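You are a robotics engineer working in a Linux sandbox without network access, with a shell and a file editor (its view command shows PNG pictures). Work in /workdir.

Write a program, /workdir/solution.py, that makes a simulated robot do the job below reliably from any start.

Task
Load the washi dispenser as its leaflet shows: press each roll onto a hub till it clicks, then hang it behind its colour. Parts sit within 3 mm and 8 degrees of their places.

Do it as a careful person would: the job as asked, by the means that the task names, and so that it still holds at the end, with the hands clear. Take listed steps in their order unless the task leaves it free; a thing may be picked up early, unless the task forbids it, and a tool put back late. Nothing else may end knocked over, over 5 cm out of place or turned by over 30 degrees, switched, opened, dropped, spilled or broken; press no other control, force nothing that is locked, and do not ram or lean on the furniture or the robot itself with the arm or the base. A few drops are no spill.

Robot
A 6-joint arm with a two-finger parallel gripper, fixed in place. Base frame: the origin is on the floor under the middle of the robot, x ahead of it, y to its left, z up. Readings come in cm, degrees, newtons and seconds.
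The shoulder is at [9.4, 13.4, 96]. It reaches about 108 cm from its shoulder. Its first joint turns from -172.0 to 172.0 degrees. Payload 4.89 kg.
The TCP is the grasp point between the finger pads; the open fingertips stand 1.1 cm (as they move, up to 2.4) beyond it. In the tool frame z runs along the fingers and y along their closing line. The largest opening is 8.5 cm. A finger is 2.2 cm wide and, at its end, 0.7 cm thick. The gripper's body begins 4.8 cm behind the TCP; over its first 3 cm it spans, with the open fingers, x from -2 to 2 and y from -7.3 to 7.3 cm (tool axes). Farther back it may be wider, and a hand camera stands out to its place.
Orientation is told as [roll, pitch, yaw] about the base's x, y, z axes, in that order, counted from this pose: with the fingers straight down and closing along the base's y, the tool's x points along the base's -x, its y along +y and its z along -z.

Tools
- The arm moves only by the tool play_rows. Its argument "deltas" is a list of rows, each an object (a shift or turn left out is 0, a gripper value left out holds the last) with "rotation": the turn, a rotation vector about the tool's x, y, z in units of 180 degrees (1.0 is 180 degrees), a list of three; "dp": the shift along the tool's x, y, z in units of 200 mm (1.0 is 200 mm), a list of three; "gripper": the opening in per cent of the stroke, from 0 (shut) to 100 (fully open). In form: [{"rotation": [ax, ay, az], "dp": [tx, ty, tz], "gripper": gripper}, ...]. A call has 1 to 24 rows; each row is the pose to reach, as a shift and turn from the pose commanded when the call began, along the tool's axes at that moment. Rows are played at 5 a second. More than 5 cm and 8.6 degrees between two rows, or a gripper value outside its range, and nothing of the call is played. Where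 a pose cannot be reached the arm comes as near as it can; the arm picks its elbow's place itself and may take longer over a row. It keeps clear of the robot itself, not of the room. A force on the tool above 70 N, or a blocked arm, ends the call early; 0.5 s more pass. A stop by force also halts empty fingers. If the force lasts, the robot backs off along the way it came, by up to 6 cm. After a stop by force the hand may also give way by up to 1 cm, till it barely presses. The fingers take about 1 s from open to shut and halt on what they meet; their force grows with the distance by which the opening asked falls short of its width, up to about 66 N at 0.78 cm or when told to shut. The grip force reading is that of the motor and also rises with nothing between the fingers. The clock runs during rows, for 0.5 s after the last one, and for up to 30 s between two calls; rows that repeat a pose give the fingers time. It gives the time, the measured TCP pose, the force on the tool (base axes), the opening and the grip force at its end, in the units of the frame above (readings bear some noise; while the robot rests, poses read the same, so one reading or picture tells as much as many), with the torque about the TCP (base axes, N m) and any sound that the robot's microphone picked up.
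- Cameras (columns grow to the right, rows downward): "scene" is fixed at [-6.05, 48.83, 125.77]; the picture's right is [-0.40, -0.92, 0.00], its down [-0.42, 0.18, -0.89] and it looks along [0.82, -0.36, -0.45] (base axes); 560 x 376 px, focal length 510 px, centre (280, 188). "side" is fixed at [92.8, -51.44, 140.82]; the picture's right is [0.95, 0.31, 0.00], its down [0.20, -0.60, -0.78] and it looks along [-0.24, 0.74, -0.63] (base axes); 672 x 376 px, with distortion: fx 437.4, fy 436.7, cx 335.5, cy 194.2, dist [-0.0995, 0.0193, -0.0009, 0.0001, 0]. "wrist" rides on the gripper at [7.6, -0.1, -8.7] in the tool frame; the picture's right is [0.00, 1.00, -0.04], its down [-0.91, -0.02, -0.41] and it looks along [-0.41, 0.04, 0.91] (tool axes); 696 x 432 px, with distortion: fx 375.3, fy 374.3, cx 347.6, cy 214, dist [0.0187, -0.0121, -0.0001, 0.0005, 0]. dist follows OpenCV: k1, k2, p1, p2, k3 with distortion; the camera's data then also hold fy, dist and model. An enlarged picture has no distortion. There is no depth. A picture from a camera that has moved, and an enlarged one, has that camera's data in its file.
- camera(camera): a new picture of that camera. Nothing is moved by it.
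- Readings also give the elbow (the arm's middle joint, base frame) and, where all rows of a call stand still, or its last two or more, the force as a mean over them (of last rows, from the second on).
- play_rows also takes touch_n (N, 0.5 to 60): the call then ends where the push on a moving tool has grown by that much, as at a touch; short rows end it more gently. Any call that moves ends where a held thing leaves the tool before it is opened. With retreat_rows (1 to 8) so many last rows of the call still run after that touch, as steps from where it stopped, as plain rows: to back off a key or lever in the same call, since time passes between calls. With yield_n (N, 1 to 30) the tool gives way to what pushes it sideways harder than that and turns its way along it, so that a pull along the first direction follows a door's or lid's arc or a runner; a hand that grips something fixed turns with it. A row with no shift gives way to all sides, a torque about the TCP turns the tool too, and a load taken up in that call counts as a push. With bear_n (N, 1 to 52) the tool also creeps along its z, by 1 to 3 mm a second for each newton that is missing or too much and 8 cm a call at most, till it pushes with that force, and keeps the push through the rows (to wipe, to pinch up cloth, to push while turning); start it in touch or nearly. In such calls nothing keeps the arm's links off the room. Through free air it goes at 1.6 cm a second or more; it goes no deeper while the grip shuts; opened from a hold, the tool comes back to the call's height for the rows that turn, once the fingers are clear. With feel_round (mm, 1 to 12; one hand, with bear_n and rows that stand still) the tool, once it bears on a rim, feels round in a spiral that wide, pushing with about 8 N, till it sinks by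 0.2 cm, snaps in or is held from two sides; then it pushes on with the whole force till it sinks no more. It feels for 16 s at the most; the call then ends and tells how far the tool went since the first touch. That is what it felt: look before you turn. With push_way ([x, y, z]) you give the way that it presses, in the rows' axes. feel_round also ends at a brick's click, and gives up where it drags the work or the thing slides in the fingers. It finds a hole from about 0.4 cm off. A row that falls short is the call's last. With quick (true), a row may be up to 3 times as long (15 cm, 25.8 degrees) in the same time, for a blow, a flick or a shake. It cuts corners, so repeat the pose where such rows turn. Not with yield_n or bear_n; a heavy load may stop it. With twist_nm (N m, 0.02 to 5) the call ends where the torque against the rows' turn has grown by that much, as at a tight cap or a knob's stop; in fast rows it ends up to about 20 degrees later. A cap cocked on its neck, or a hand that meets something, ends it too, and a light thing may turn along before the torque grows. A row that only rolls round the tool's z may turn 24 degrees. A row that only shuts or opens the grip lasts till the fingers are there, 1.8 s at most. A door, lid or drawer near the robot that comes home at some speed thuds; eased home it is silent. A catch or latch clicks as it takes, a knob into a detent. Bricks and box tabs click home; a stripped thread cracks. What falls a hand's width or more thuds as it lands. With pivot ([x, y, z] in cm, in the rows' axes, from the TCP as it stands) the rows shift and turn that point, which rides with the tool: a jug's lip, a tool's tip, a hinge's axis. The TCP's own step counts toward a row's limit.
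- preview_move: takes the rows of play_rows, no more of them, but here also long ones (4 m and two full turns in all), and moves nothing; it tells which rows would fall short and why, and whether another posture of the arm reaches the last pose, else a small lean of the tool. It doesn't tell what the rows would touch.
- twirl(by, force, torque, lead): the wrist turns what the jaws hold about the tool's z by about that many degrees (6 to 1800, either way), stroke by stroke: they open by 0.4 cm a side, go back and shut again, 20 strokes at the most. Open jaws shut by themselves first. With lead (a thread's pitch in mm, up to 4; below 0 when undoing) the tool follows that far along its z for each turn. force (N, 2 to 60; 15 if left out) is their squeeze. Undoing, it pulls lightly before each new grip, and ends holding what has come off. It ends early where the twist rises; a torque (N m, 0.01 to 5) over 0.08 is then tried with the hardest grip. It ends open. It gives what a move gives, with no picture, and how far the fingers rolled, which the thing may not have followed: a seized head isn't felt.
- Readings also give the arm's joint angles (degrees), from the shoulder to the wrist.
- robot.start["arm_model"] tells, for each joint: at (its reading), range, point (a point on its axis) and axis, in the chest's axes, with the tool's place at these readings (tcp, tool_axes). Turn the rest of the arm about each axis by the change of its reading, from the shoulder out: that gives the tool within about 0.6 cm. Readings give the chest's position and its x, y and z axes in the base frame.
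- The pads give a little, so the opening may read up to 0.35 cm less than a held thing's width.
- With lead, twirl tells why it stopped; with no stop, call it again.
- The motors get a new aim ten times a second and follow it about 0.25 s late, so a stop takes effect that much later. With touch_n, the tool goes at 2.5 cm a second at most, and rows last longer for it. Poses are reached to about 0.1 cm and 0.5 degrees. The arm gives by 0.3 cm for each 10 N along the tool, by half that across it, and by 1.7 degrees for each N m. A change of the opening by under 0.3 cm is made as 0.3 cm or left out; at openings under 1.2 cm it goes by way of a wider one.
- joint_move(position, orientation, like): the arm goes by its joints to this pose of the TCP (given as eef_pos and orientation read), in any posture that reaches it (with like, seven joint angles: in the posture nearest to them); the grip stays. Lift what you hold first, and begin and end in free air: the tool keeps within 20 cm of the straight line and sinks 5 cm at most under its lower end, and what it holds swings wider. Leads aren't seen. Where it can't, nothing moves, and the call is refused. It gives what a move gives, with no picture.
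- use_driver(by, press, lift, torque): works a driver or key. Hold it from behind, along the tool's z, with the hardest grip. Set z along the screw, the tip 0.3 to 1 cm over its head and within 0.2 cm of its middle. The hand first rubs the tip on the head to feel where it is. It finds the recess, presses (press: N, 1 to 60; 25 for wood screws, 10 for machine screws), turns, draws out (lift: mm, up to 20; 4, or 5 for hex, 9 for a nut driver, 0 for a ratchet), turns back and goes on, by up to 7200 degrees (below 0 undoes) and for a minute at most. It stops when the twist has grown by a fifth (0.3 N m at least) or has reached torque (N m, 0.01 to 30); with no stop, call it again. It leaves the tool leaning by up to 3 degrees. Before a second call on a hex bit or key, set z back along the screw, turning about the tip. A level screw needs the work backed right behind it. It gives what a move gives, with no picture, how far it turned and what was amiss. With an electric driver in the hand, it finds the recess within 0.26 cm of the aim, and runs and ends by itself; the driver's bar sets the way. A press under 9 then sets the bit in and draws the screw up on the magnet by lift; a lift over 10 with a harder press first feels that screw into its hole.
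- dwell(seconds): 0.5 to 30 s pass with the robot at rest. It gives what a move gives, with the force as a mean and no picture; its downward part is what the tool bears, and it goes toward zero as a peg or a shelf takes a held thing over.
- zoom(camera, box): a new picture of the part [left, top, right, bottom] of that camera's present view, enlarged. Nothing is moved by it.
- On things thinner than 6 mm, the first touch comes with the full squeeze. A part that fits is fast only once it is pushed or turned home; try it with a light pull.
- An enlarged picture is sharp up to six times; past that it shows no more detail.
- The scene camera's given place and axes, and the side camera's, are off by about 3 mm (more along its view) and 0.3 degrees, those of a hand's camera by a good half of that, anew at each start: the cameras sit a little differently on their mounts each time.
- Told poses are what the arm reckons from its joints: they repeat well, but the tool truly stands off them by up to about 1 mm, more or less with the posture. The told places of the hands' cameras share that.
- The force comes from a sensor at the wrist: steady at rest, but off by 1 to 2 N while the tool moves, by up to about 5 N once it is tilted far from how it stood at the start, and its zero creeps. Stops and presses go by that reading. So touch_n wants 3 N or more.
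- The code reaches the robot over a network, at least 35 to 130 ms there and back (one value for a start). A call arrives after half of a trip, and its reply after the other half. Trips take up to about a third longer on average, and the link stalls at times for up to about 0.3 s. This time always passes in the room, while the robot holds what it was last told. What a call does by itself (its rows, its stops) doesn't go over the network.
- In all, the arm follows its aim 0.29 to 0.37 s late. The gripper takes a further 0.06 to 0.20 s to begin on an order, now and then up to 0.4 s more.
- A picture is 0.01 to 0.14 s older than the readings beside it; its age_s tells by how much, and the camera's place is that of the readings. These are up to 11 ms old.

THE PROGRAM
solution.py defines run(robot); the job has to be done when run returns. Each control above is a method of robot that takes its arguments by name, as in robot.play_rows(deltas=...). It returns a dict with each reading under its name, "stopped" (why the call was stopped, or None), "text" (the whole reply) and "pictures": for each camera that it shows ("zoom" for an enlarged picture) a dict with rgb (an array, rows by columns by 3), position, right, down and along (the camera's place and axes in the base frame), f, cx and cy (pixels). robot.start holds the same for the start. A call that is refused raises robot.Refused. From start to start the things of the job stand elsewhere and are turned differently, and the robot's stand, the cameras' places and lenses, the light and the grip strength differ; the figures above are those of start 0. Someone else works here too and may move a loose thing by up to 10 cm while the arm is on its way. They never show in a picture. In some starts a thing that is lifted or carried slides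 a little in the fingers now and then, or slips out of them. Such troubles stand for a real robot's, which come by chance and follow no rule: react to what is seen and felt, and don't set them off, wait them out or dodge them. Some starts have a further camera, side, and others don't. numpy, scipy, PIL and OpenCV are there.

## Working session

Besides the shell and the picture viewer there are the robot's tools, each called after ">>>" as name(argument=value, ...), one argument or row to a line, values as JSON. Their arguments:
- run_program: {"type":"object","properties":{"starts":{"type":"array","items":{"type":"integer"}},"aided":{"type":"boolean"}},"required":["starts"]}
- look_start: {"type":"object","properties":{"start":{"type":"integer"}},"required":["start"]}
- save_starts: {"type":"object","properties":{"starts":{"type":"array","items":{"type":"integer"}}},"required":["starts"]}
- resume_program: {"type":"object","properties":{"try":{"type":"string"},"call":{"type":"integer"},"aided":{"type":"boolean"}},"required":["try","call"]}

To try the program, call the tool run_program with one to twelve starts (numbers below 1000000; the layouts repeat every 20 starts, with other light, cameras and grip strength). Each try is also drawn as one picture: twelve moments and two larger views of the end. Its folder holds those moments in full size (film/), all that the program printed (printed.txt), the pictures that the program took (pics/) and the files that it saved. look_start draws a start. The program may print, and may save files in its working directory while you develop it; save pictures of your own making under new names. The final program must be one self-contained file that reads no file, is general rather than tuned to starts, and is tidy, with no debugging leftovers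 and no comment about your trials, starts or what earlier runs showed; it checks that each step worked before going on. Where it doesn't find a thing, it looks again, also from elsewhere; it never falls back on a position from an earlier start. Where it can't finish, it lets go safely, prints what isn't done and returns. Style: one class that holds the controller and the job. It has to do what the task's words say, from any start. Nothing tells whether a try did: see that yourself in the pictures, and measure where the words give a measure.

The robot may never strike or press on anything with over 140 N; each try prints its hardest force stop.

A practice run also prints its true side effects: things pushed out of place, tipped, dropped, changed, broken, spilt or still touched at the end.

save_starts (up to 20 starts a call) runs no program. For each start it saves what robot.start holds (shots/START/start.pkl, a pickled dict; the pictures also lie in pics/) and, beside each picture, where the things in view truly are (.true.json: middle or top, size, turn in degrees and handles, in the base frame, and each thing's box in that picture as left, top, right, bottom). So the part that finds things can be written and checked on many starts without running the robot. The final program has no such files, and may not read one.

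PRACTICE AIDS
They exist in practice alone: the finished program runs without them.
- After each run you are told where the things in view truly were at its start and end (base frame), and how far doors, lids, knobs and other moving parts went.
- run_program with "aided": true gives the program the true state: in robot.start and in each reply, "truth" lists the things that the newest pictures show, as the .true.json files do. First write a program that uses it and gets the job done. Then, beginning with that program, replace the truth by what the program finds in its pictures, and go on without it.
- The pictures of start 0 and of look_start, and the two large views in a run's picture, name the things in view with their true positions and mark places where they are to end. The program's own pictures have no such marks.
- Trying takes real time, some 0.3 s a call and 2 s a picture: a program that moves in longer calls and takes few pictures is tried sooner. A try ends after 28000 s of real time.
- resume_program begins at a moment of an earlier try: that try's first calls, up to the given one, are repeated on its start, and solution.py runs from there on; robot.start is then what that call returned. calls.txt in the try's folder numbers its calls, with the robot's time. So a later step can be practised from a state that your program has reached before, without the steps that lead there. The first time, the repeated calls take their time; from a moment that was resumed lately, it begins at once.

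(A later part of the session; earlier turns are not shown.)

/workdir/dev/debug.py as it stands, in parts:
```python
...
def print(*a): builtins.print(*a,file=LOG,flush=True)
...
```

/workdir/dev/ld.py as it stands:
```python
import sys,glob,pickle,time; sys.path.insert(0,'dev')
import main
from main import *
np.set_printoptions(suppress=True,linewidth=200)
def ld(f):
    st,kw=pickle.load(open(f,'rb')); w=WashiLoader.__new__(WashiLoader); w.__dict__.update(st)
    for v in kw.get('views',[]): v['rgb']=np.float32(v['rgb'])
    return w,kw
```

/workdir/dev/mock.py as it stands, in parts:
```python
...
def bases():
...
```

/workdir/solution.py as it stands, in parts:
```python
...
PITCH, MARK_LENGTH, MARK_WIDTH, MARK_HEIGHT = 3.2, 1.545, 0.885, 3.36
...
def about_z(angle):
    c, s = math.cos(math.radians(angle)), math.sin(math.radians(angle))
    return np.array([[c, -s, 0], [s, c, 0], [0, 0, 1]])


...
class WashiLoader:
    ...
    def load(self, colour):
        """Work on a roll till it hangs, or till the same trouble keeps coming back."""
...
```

>>> run_program(
  starts=[5225,5226,5227,5228,5229,5230,5231,5232,5233,5234],
)

```text
start 5225: the program ran to its end; ended at 527 s after 421 calls; force stops 0; side effects: none; picture: runs/032_start5225/film.png
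truly, at the start (base frame, cm): washi dispenser middle [62.6, 34.0, 76.4], turned 17.0 degrees; tape hub middle [37.0, 35.2, 76.4], turned -164.0 degrees; tape hub middle [37.5, 43.3, 76.4], turned 149.0 degrees; tape hub middle [45.1, 34.7, 76.4], turned 169.0 degrees; tape hub middle [45.6, 42.8, 76.4], turned 81.0 degrees; red washi roll middle [80.3, 31.2, 74.5], turned 150.0 degrees; orange washi roll middle [90.3, 41.5, 74.5], turned -11.0 degrees; green washi roll middle [80.0, 42.3, 74.5], turned -171.0 degrees; blue washi roll middle [84.7, 47.7, 74.5], turned -138.0 degrees; letter o block middle [19.4, 52.4, 75.2], turned 3.0 degrees; hub block middle [41.3, 39.0, 74.7], turned -3.0 degrees; dispenser leaflet middle [54.7, 67.2, 88.1], turned -18.0 degrees; letter r block middle [9.1, 54.7, 75.2], turned 5.0 degrees; locking collar middle [7.1, 44.1, 74.2], turned 18.0 degrees; letter v block middle [2.2, 49.5, 75.3], turned 16.0 degrees
truly, at the end (base frame, cm): washi dispenser middle [62.6, 34.0, 76.4], turned 17.0 degrees; tape hub middle [60.8, 34.8, 78.0], turned 107.0 degrees; tape hub middle [66.8, 36.6, 78.0], turned -73.0 degrees; tape hub middle [57.8, 33.8, 78.0], turned 107.0 degrees; tape hub middle [63.7, 35.7, 78.0], turned -73.0 degrees; red washi roll middle [57.8, 33.8, 78.0], turned 107.0 degrees; orange washi roll middle [60.8, 34.8, 78.0], turned 107.0 degrees; green washi roll middle [63.7, 35.7, 78.0], turned -73.0 degrees; blue washi roll middle [66.8, 36.6, 78.0], turned -73.0 degrees; hub block middle [41.3, 39.0, 74.7], turned -3.0 degrees; dispenser leaflet middle [54.7, 67.2, 88.1], turned -18.0 degrees
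all four rolls are hung

start 5226: the program ran to its end; ended at 501 s after 403 calls; force stops 0; side effects: none; picture: runs/032_start5226/film.png
truly, at the start (base frame, cm): washi dispenser middle [69.3, 9.6, 75.6], turned 89.0 degrees; tape hub middle [45.8, 10.9, 75.6], turned -99.0 degrees; tape hub middle [47.1, 18.9, 75.6], turned -119.0 degrees; tape hub middle [53.8, 9.6, 75.6], turned 47.0 degrees; tape hub middle [55.2, 17.6, 75.6], turned 40.0 degrees; red washi roll middle [84.9, -20.6, 73.6], turned 136.0 degrees; orange washi roll middle [74.1, -11.0, 73.6], turned 126.0 degrees; green washi roll middle [97.2, 0.3, 73.6], turned 127.0 degrees; blue washi roll middle [82.1, -5.0, 73.6], turned -55.0 degrees
truly, at the end (base frame, cm): washi dispenser middle [69.3, 9.6, 75.6], turned 89.0 degrees; tape hub middle [68.0, 8.0, 77.2], turned 179.0 degrees; tape hub middle [68.2, 14.4, 77.2], turned -1.0 degrees; tape hub middle [68.0, 4.9, 77.2], turned -2.0 degrees; tape hub middle [68.1, 11.2, 77.2], turned 179.0 degrees; red washi roll middle [68.0, 4.9, 77.2], turned -2.0 degrees; orange washi roll middle [68.0, 8.0, 77.2], turned -1.0 degrees; green washi roll middle [68.1, 11.2, 77.2], turned -1.0 degrees; blue washi roll middle [68.2, 14.4, 77.2], turned 179.0 degrees; hub block middle [50.5, 14.3, 73.8], turned -9.0 degrees; dispenser leaflet middle [95.4, 28.8, 85.5], turned -18.0 degrees
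all four rolls are hung

start 5227: the program ran to its end; ended at 494 s after 400 calls; force stops 0; side effects: none; picture: runs/032_start5227/film.png
truly, at the start (base frame, cm): washi dispenser middle [76.5, -13.7, 75.2], turned 36.0 degrees; tape hub middle [58.5, 2.2, 75.2], turned -115.0 degrees; tape hub middle [65.3, 6.4, 75.2], turned -36.0 degrees; tape hub middle [62.7, -4.6, 75.2], turned -143.0 degrees; tape hub middle [69.5, -0.4, 75.2], turned -138.0 degrees; red washi roll middle [78.5, -33.5, 73.3], turned 124.0 degrees; orange washi roll middle [87.6, -32.4, 73.3], turned -25.0 degrees; green washi roll middle [94.1, -26.9, 73.3], turned -91.0 degrees; blue washi roll middle [89.1, -16.4, 73.3], turned 133.0 degrees; hub block middle [64.0, 0.9, 73.5], turned -59.0 degrees
truly, at the end (base frame, cm): washi dispenser middle [76.5, -13.7, 75.2], turned 36.0 degrees; tape hub middle [74.5, -13.6, 76.8], turned 126.0 degrees; tape hub middle [76.9, -11.9, 76.8], turned -54.0 degrees; tape hub middle [72.0, -15.5, 76.8], turned 127.0 degrees; tape hub middle [79.5, -10.0, 76.8], turned -54.0 degrees; red washi roll middle [72.0, -15.5, 76.8], turned 127.0 degrees; orange washi roll middle [74.5, -13.6, 76.8], turned -54.0 degrees; green washi roll middle [76.9, -11.9, 76.8], turned -54.0 degrees; blue washi roll middle [79.5, -10.0, 76.8], turned 126.0 degrees; dispenser leaflet middle [94.0, 4.5, 86.3], turned -50.0 degrees; hub block middle [64.0, 0.9, 73.5], turned -59.0 degrees
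all four rolls are hung

start 5228: the program ran to its end; ended at 507 s after 398 calls; force stops 0; side effects: none; picture: runs/032_start5228/film.png
truly, at the start (base frame, cm): washi dispenser middle [74.0, 4.3, 74.9], turned -89.0 degrees; tape hub middle [54.7, 21.8, 74.9], turned 64.0 degrees; tape hub middle [58.1, 29.0, 74.9], turned -122.0 degrees; tape hub middle [61.9, 18.4, 74.9], turned 86.0 degrees; tape hub middle [65.3, 25.6, 74.9], turned -163.0 degrees; red washi roll middle [79.2, -16.9, 73.0], turned 81.0 degrees; orange washi roll middle [93.7, -13.9, 73.0], turned 123.0 degrees; green washi roll middle [86.5, -13.8, 73.0], turned 137.0 degrees; blue washi roll middle [85.1, -1.1, 73.0], turned 55.0 degrees; hub block middle [60.0, 23.7, 73.2], turned -25.0 degrees; letter o block middle [54.4, 40.3, 73.8], turned -22.0 degrees; locking collar middle [34.0, 33.9, 72.8], turned -27.0 degrees; letter v block middle [42.6, 42.6, 73.8], turned 11.0 degrees; letter r block middle [50.0, 47.0, 73.8], turned 9.0 degrees; type holder middle [28.1, 47.4, 73.6], turned -3.0 degrees
truly, at the end (base frame, cm): washi dispenser middle [74.0, 4.3, 74.9], turned -89.0 degrees; tape hub middle [75.2, 5.8, 76.5], turned -179.0 degrees; tape hub middle [75.2, -0.4, 76.5], turned -179.0 degrees; tape hub middle [75.2, 8.9, 76.5], turned 0.0 degrees; tape hub middle [75.2, 2.8, 76.5], turned -179.0 degrees; red washi roll middle [75.2, 8.9, 76.5], turned 0.0 degrees; orange washi roll middle [75.2, 5.8, 76.5], turned 1.0 degrees; green washi roll middle [75.2, 2.8, 76.5], turned -179.0 degrees; blue washi roll middle [75.2, -0.4, 76.5], turned -179.0 degrees; dispenser leaflet middle [96.3, 13.2, 85.0], turned -44.0 degrees; hub block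 middle [60.1, 23.7, 73.2], turned -25.0 degrees
all four rolls are hung

start 5229: the program ran to its end; ended at 591 s after 460 calls; force stops 0; side effects: none; picture: runs/032_start5229/film.png
truly, at the start (base frame, cm): washi dispenser middle [64.3, 10.4, 75.8], turned -87.0 degrees; tape hub middle [51.6, 37.4, 75.8], turned 106.0 degrees; tape hub middle [59.4, 40.1, 75.8], turned 164.0 degrees; tape hub middle [54.3, 29.6, 75.8], turned -154.0 degrees; tape hub middle [62.2, 32.3, 75.8], turned -77.0 degrees; red washi roll middle [95.6, 3.5, 73.8], turned -169.0 degrees; orange washi roll middle [76.3, -0.7, 73.8], turned 166.0 degrees; green washi roll middle [86.6, 11.8, 73.8], turned -46.0 degrees; blue washi roll middle [80.8, 23.0, 73.8], turned -15.0 degrees
truly, at the end (base frame, cm): washi dispenser middle [64.3, 10.4, 75.8], turned -87.0 degrees; tape hub middle [65.8, 5.6, 77.4], turned -177.0 degrees; tape hub middle [65.8, 8.9, 77.4], turned 3.0 degrees; tape hub middle [65.5, 12.1, 77.4], turned 3.0 degrees; tape hub middle [65.3, 15.4, 77.4], turned 3.0 degrees; red washi roll middle [65.3, 15.4, 77.4], turned 3.0 degrees; orange washi roll middle [65.5, 12.1, 77.4], turned 3.0 degrees; green washi roll middle [65.8, 8.9, 77.4], turned 3.0 degrees; blue washi roll middle [65.8, 5.6, 77.4], turned 3.0 degrees; hub block middle [56.8, 34.8, 73.9], turned -71.0 degrees; dispenser leaflet middle [84.6, 43.9, 86.5], turned -45.0 degrees
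red: the fingers didn't close on the roll
all four rolls are hung

start 5230: the program ran to its end; ended at 567 s after 462 calls; force stops 0; side effects: none; picture: runs/032_start5230/film.png
truly, at the start (base frame, cm): washi dispenser middle [57.2, -4.8, 76.3], turned 61.0 degrees; tape hub middle [47.0, 13.4, 76.3], turned -6.0 degrees; tape hub middle [53.6, 18.0, 76.3], turned -98.0 degrees; tape hub middle [51.5, 6.8, 76.3], turned 153.0 degrees; tape hub middle [58.2, 11.3, 76.3], turned -97.0 degrees; red washi roll middle [77.8, -0.6, 74.4], turned 112.0 degrees; orange washi roll middle [87.3, -10.0, 74.4], turned 174.0 degrees; green washi roll middle [74.4, -25.1, 74.4], turned 141.0 degrees; blue washi roll middle [71.5, -10.3, 74.4], turned 154.0 degrees; dispenser leaflet middle [77.2, 30.5, 86.0], turned -25.0 degrees; letter o block middle [34.4, 35.1, 75.1], turned -43.0 degrees; hub block middle [52.6, 12.4, 74.5], turned -56.0 degrees; letter r block middle [33.8, 52.9, 75.0], turned -41.0 degrees
truly, at the end (base frame, cm): washi dispenser middle [57.2, -4.8, 76.3], turned 61.0 degrees; tape hub middle [56.9, -2.9, 77.9], turned 151.0 degrees; tape hub middle [55.4, -5.6, 77.9], turned 151.0 degrees; tape hub middle [58.3, -0.1, 77.9], turned -29.0 degrees; tape hub middle [53.9, -8.3, 77.9], turned 151.0 degrees; red washi roll middle [53.9, -8.3, 77.9], turned -29.0 degrees; orange washi roll middle [55.4, -5.6, 77.9], turned -29.0 degrees; green washi roll middle [56.9, -2.9, 77.9], turned -29.0 degrees; blue washi roll middle [58.3, -0.1, 77.9], turned -29.0 degrees; hub block middle [52.6, 12.4, 74.5], turned -56.0 degrees; dispenser leaflet middle [77.2, 30.5, 86.0], turned -25.0 degrees
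orange: the fingers didn't close on the roll
all four rolls are hung

start 5231: the program ran to its end; ended at 654 s after 520 calls; force stops 0; side effects: none; picture: runs/032_start5231/film.png
truly, at the start (base frame, cm): washi dispenser middle [79.8, -8.0, 75.0], turned -14.0 degrees; tape hub middle [63.3, 8.4, 75.0], turned -120.0 degrees; tape hub middle [70.1, 12.3, 75.0], turned 178.0 degrees; tape hub middle [67.2, 1.6, 75.0], turned -76.0 degrees; tape hub middle [73.9, 5.5, 75.0], turned -75.0 degrees; red washi roll middle [101.5, -23.1, 73.2], turned 127.0 degrees; orange washi roll middle [91.0, -18.4, 73.2], turned -49.0 degrees; green washi roll middle [82.9, -26.8, 73.2], turned -143.0 degrees; blue washi roll middle [93.7, -31.6, 73.2], turned 148.0 degrees
truly, at the end (base frame, cm): washi dispenser middle [79.8, -8.1, 75.0], turned -15.0 degrees; tape hub middle [78.6, -6.5, 76.5], turned -105.0 degrees; tape hub middle [81.5, -7.2, 76.5], turned 75.0 degrees; tape hub middle [75.7, -5.7, 76.5], turned -105.0 degrees; tape hub middle [84.4, -8.0, 76.5], turned -105.0 degrees; red washi roll middle [75.7, -5.7, 76.5], turned -105.0 degrees; orange washi roll middle [78.6, -6.5, 76.5], turned -105.0 degrees; green washi roll middle [81.5, -7.2, 76.5], turned 75.0 degrees; blue washi roll middle [84.4, -8.0, 76.5], turned 75.0 degrees; hub block middle [68.6, 6.9, 73.3], turned -60.0 degrees; dispenser leaflet middle [98.0, 12.7, 86.7], turned -53.0 degrees
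green: the roll slipped from the fingers
all four rolls are hung

start 5232: the program ran to its end; ended at 508 s after 397 calls; force stops 0; side effects: none; picture: runs/032_start5232/film.png
truly, at the start (base frame, cm): washi dispenser middle [70.1, 15.5, 76.0], turned -29.0 degrees; tape hub middle [35.5, 15.2, 76.0], turned 172.0 degrees; tape hub middle [40.4, 21.7, 76.0], turned -104.0 degrees; tape hub middle [42.1, 10.4, 76.0], turned 63.0 degrees; tape hub middle [46.9, 16.9, 76.0], turned -76.0 degrees; red washi roll middle [93.5, -1.2, 74.1], turned 173.0 degrees; orange washi roll middle [80.8, -14.7, 74.1], turned 123.0 degrees; green washi roll middle [80.4, -0.5, 74.1], turned -166.0 degrees; blue washi roll middle [65.6, -1.3, 74.1], turned 139.0 degrees
truly, at the end (base frame, cm): washi dispenser middle [70.1, 15.5, 76.0], turned -29.0 degrees; tape hub middle [74.9, 14.3, 77.6], turned 61.0 degrees; tape hub middle [72.1, 15.8, 77.6], turned -119.0 degrees; tape hub middle [66.7, 18.9, 77.6], turned -119.0 degrees; tape hub middle [69.3, 17.3, 77.6], turned 61.0 degrees; red washi roll middle [66.7, 18.9, 77.6], turned 61.0 degrees; orange washi roll middle [69.3, 17.3, 77.6], turned -119.0 degrees; green washi roll middle [72.1, 15.8, 77.6], turned -119.0 degrees; blue washi roll middle [74.9, 14.3, 77.6], turned 61.0 degrees; dispenser leaflet middle [82.9, 38.0, 86.8], turned -48.0 degrees; hub block middle [41.3, 16.1, 74.3], turned -37.0 degrees
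all four rolls are hung

start 5233: the program ran to its end; ended at 510 s after 391 calls; force stops 0; side effects: none; picture: runs/032_start5233/film.png
truly, at the start (base frame, cm): washi dispenser middle [79.6, 20.6, 76.3], turned -174.0 degrees; tape hub middle [54.3, 31.8, 76.3], turned -94.0 degrees; tape hub middle [57.5, 39.4, 76.3], turned -142.0 degrees; tape hub middle [61.9, 28.7, 76.3], turned -63.0 degrees; tape hub middle [65.1, 36.2, 76.3], turned -28.0 degrees; red washi roll middle [93.8, 7.4, 74.4], turned 124.0 degrees; orange washi roll middle [86.6, 5.0, 74.4], turned -128.0 degrees; green washi roll middle [97.5, 18.5, 74.4], turned 152.0 degrees; blue washi roll middle [104.1, 12.4, 74.4], turned 130.0 degrees
truly, at the end (base frame, cm): washi dispenser middle [79.6, 20.6, 76.3], turned -174.0 degrees; tape hub middle [81.3, 19.4, 78.0], turned 96.0 degrees; tape hub middle [75.0, 18.7, 78.0], turned -84.0 degrees; tape hub middle [84.5, 19.8, 78.0], turned 96.0 degrees; tape hub middle [78.1, 19.1, 78.0], turned 97.0 degrees; red washi roll middle [84.5, 19.8, 78.0], turned 96.0 degrees; orange washi roll middle [81.3, 19.4, 78.0], turned -84.0 degrees; green washi roll middle [78.1, 19.1, 78.0], turned -83.0 degrees; blue washi roll middle [75.0, 18.7, 78.0], turned 96.0 degrees; dispenser leaflet middle [89.4, 41.7, 86.6], turned -27.0 degrees; hub block middle [59.7, 34.0, 74.5], turned -23.0 degrees
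all four rolls are hung

start 5234: the program ran to its end; ended at 637 s after 488 calls; force stops 0; side effects: none; picture: runs/032_start5234/film.png
truly, at the start (base frame, cm): washi dispenser middle [68.9, -16.2, 76.0], turned 47.0 degrees; tape hub middle [45.3, -7.6, 76.0], turned -70.0 degrees; tape hub middle [52.0, -3.8, 76.0], turned 36.0 degrees; tape hub middle [49.0, -14.4, 76.0], turned -122.0 degrees; tape hub middle [55.8, -10.6, 76.0], turned -78.0 degrees; red washi roll middle [86.0, -38.3, 74.1], turned 130.0 degrees; orange washi roll middle [95.4, -25.3, 74.1], turned 155.0 degrees; green washi roll middle [73.3, -26.5, 74.1], turned 56.0 degrees; blue washi roll middle [66.2, -33.7, 74.1], turned 166.0 degrees; hub block middle [50.5, -9.1, 74.3], turned -61.0 degrees
truly, at the end (base frame, cm): washi dispenser middle [68.9, -16.2, 76.0], turned 47.0 degrees; tape hub middle [67.0, -16.5, 77.5], turned -43.0 degrees; tape hub middle [71.1, -12.0, 77.5], turned -43.0 degrees; tape hub middle [64.9, -18.6, 77.5], turned 137.0 degrees; tape hub middle [69.1, -14.2, 77.5], turned -43.0 degrees; red washi roll middle [64.9, -18.6, 77.5], turned -43.0 degrees; orange washi roll middle [67.0, -16.5, 77.5], turned 137.0 degrees; green washi roll middle [69.1, -14.2, 77.5], turned -43.0 degrees; blue washi roll middle [71.1, -12.0, 77.5], turned -43.0 degrees; dispenser leaflet middle [75.4, 5.4, 86.4], turned -50.0 degrees; hub block middle [50.6, -9.1, 74.3], turned -61.0 degrees
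all four rolls are hung
```

View /workdir/runs/031_start5220/film.png

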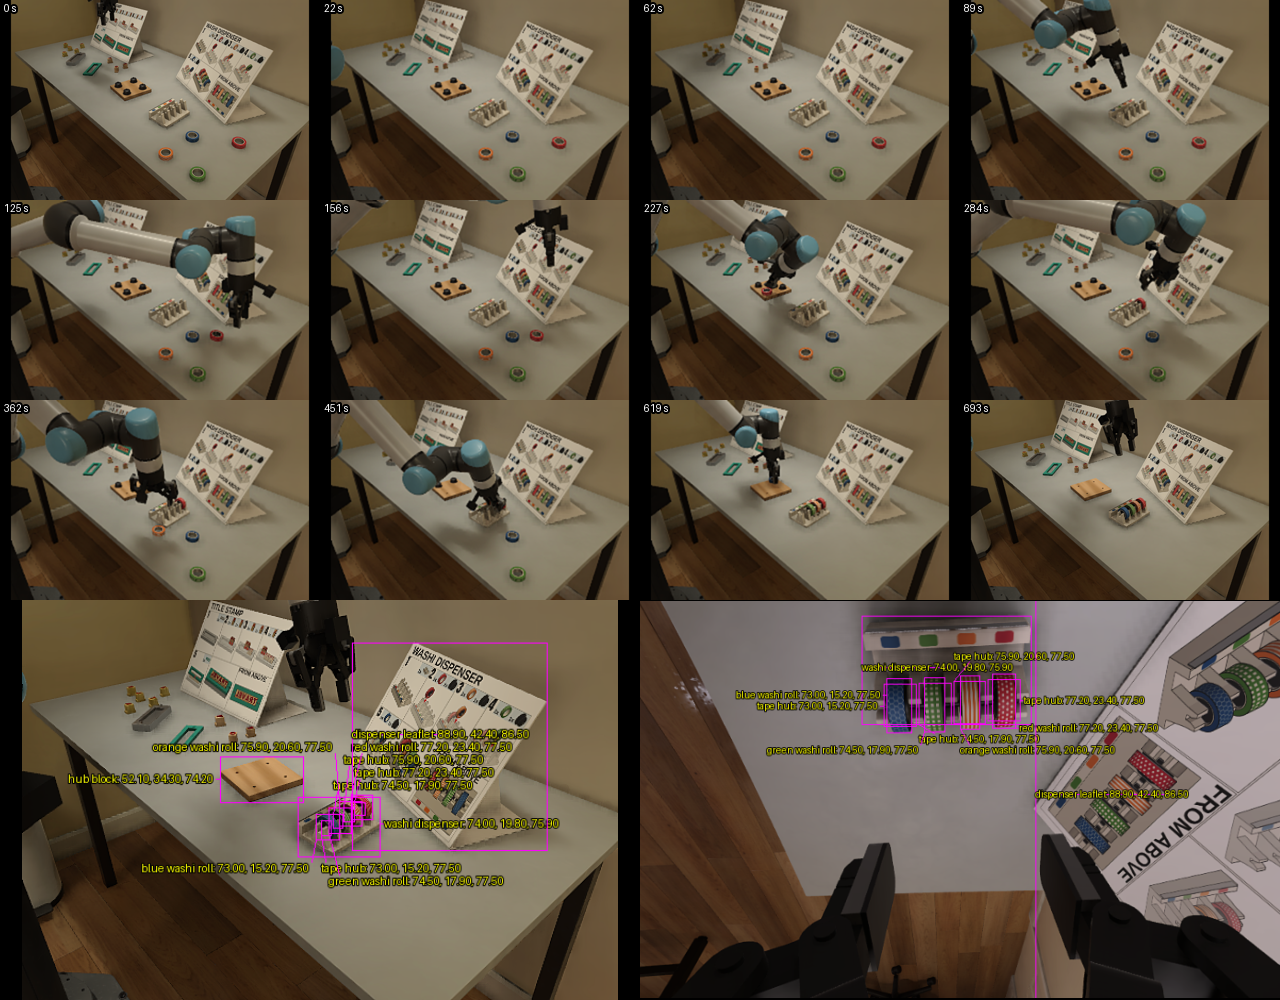

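```bash
cd /workdir; ls runs/031_start5220 | head; grep -l "truly" -r runs/031_start5220 --include=*.txt --include=*.json | head -3
```

```text
calls.txt
film
film.png
pics
printed.txt
solution.py
```

```bash
cd /workdir; cmp solution.py runs/032_start5234/solution.py && echo same file; cat > /tmp/a.py <<'EOF'
import sys; sys.path.insert(0,'dev')
from ld import *
B=pickle.load(open('dev/bases.pkl','rb'))
D='''5215 58.4 -2.7 76.2 -50 56.3 1.9 77.8 40 58.3 -0.6 77.8 -140 60.4 -3.0 77.8 -140 62.6 -5.6 77.8 -140
5216 66.4 -13.9 75.3 2 61.7 -12.8 76.9 92 64.8 -12.7 76.9 92 68.0 -12.6 76.9 -88 71.2 -12.5 76.9 -88
5217 61.3 -2.1 76.2 22 56.4 -2.7 77.7 -68 59.3 -1.5 77.7 -68 62.3 -0.3 77.7 112 65.1 0.8 77.7 -68
5218 66.4 -15.0 74.8 116 67.4 -19.8 76.4 -154 66.0 -16.9 76.4 -154 64.6 -14.1 76.4 26 63.3 -11.4 76.4 -154
5219 75.8 -17.2 76.1 22 71.0 -17.7 77.6 112 73.9 -16.6 77.6 112 76.8 -15.4 77.6 -68 79.5 -14.3 77.6 112
5220 74.0 19.8 75.9 -117 77.2 23.4 77.5 -27 75.9 20.6 77.5 -27 74.5 17.9 77.5 -28 73.0 15.2 77.5 153
5221 69.6 -18.9 75.9 -59 68.2 -14.3 77.4 -148 69.8 -16.9 77.4 31 71.4 -19.6 77.4 -149 73.0 -22.2 77.4 -149
5222 41.0 -51.5 76.4 -91 42.3 -46.8 78.1 -1 42.3 -50.0 78.1 179 42.2 -53.1 78.1 -1 42.2 -56.4 78.1 179
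5223 79.0 16.9 75.4 -8 74.6 18.7 77.0 82 77.6 18.3 77.0 82 80.8 17.9 77.0 83 83.7 17.5 77.0 -97
5224 35.6 -52.9 75.8 -41 32.8 -48.8 77.4 -131 35.2 -50.8 77.4 50 37.6 -52.9 77.4 49 40.0 -55.0 77.4 49
5225 62.6 34.0 76.4 17 57.8 33.8 78.0 107 60.8 34.8 78.0 107 63.7 35.7 78.0 -73 66.8 36.6 78.0 -73
5226 69.3 9.6 75.6 89 68.0 4.9 77.2 -2 68.0 8.0 77.2 -1 68.1 11.2 77.2 -1 68.2 14.4 77.2 179
5227 76.5 -13.7 75.2 36 72.0 -15.5 76.8 127 74.5 -13.6 76.8 -54 76.9 -11.9 76.8 -54 79.5 -10.0 76.8 126
5228 74.0 4.3 74.9 -89 75.2 8.9 76.5 0 75.2 5.8 76.5 1 75.2 2.8 76.5 -179 75.2 -0.4 76.5 -179
5229 64.3 10.4 75.8 -87 65.3 15.4 77.4 3 65.5 12.1 77.4 3 65.8 8.9 77.4 3 65.8 5.6 77.4 3
5230 57.2 -4.8 76.3 61 53.9 -8.3 77.9 -29 55.4 -5.6 77.9 -29 56.9 -2.9 77.9 -29 58.3 -0.1 77.9 -29
5231 79.8 -8.1 75.0 -15 75.7 -5.7 76.5 -105 78.6 -6.5 76.5 -105 81.5 -7.2 76.5 75 84.4 -8.0 76.5 75
5232 70.1 15.5 76.0 -29 66.7 18.9 77.6 61 69.3 17.3 77.6 -119 72.1 15.8 77.6 -119 74.9 14.3 77.6 61
5233 79.6 20.6 76.3 -174 84.5 19.8 78.0 96 81.3 19.4 78.0 -84 78.1 19.1 78.0 -83 75.0 18.7 78.0 96
5234 68.9 -16.2 76.0 47 64.9 -18.6 77.5 -43 67.0 -16.5 77.5 137 69.1 -14.2 77.5 -43 71.1 -12.0 77.5 -43'''
E=[];A=[]
for l in D.splitlines():
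    v=np.array(l.split(),float); s=B[int(v[0])%20]['scale']; d=v[1:5]; R=v[5:].reshape(4,4)
    rel=(R[:,:3]-d[:3])@about_z(d[3]); want=s*np.array([[(i-1.5)*PITCH,1.28,1.6] for i in range(4)])
    E.append(np.linalg.norm(rel-want,axis=1).max()); A.append(abs((R[:,3]-d[3])%180-90).max())
print('worst offset mm',np.round(np.array(E)*10,1)); print('worst angle',max(A))
EOF
python /tmp/a.py
```

```text
same file
worst offset mm [1.1 1.6 1.2 1.  1.4 1.3 0.9 1.4 1.1 1.  0.9 0.9 1.7 1.6 1.4 0.9 1.4 1.3 1.7 1. ]
worst angle 1.0
```

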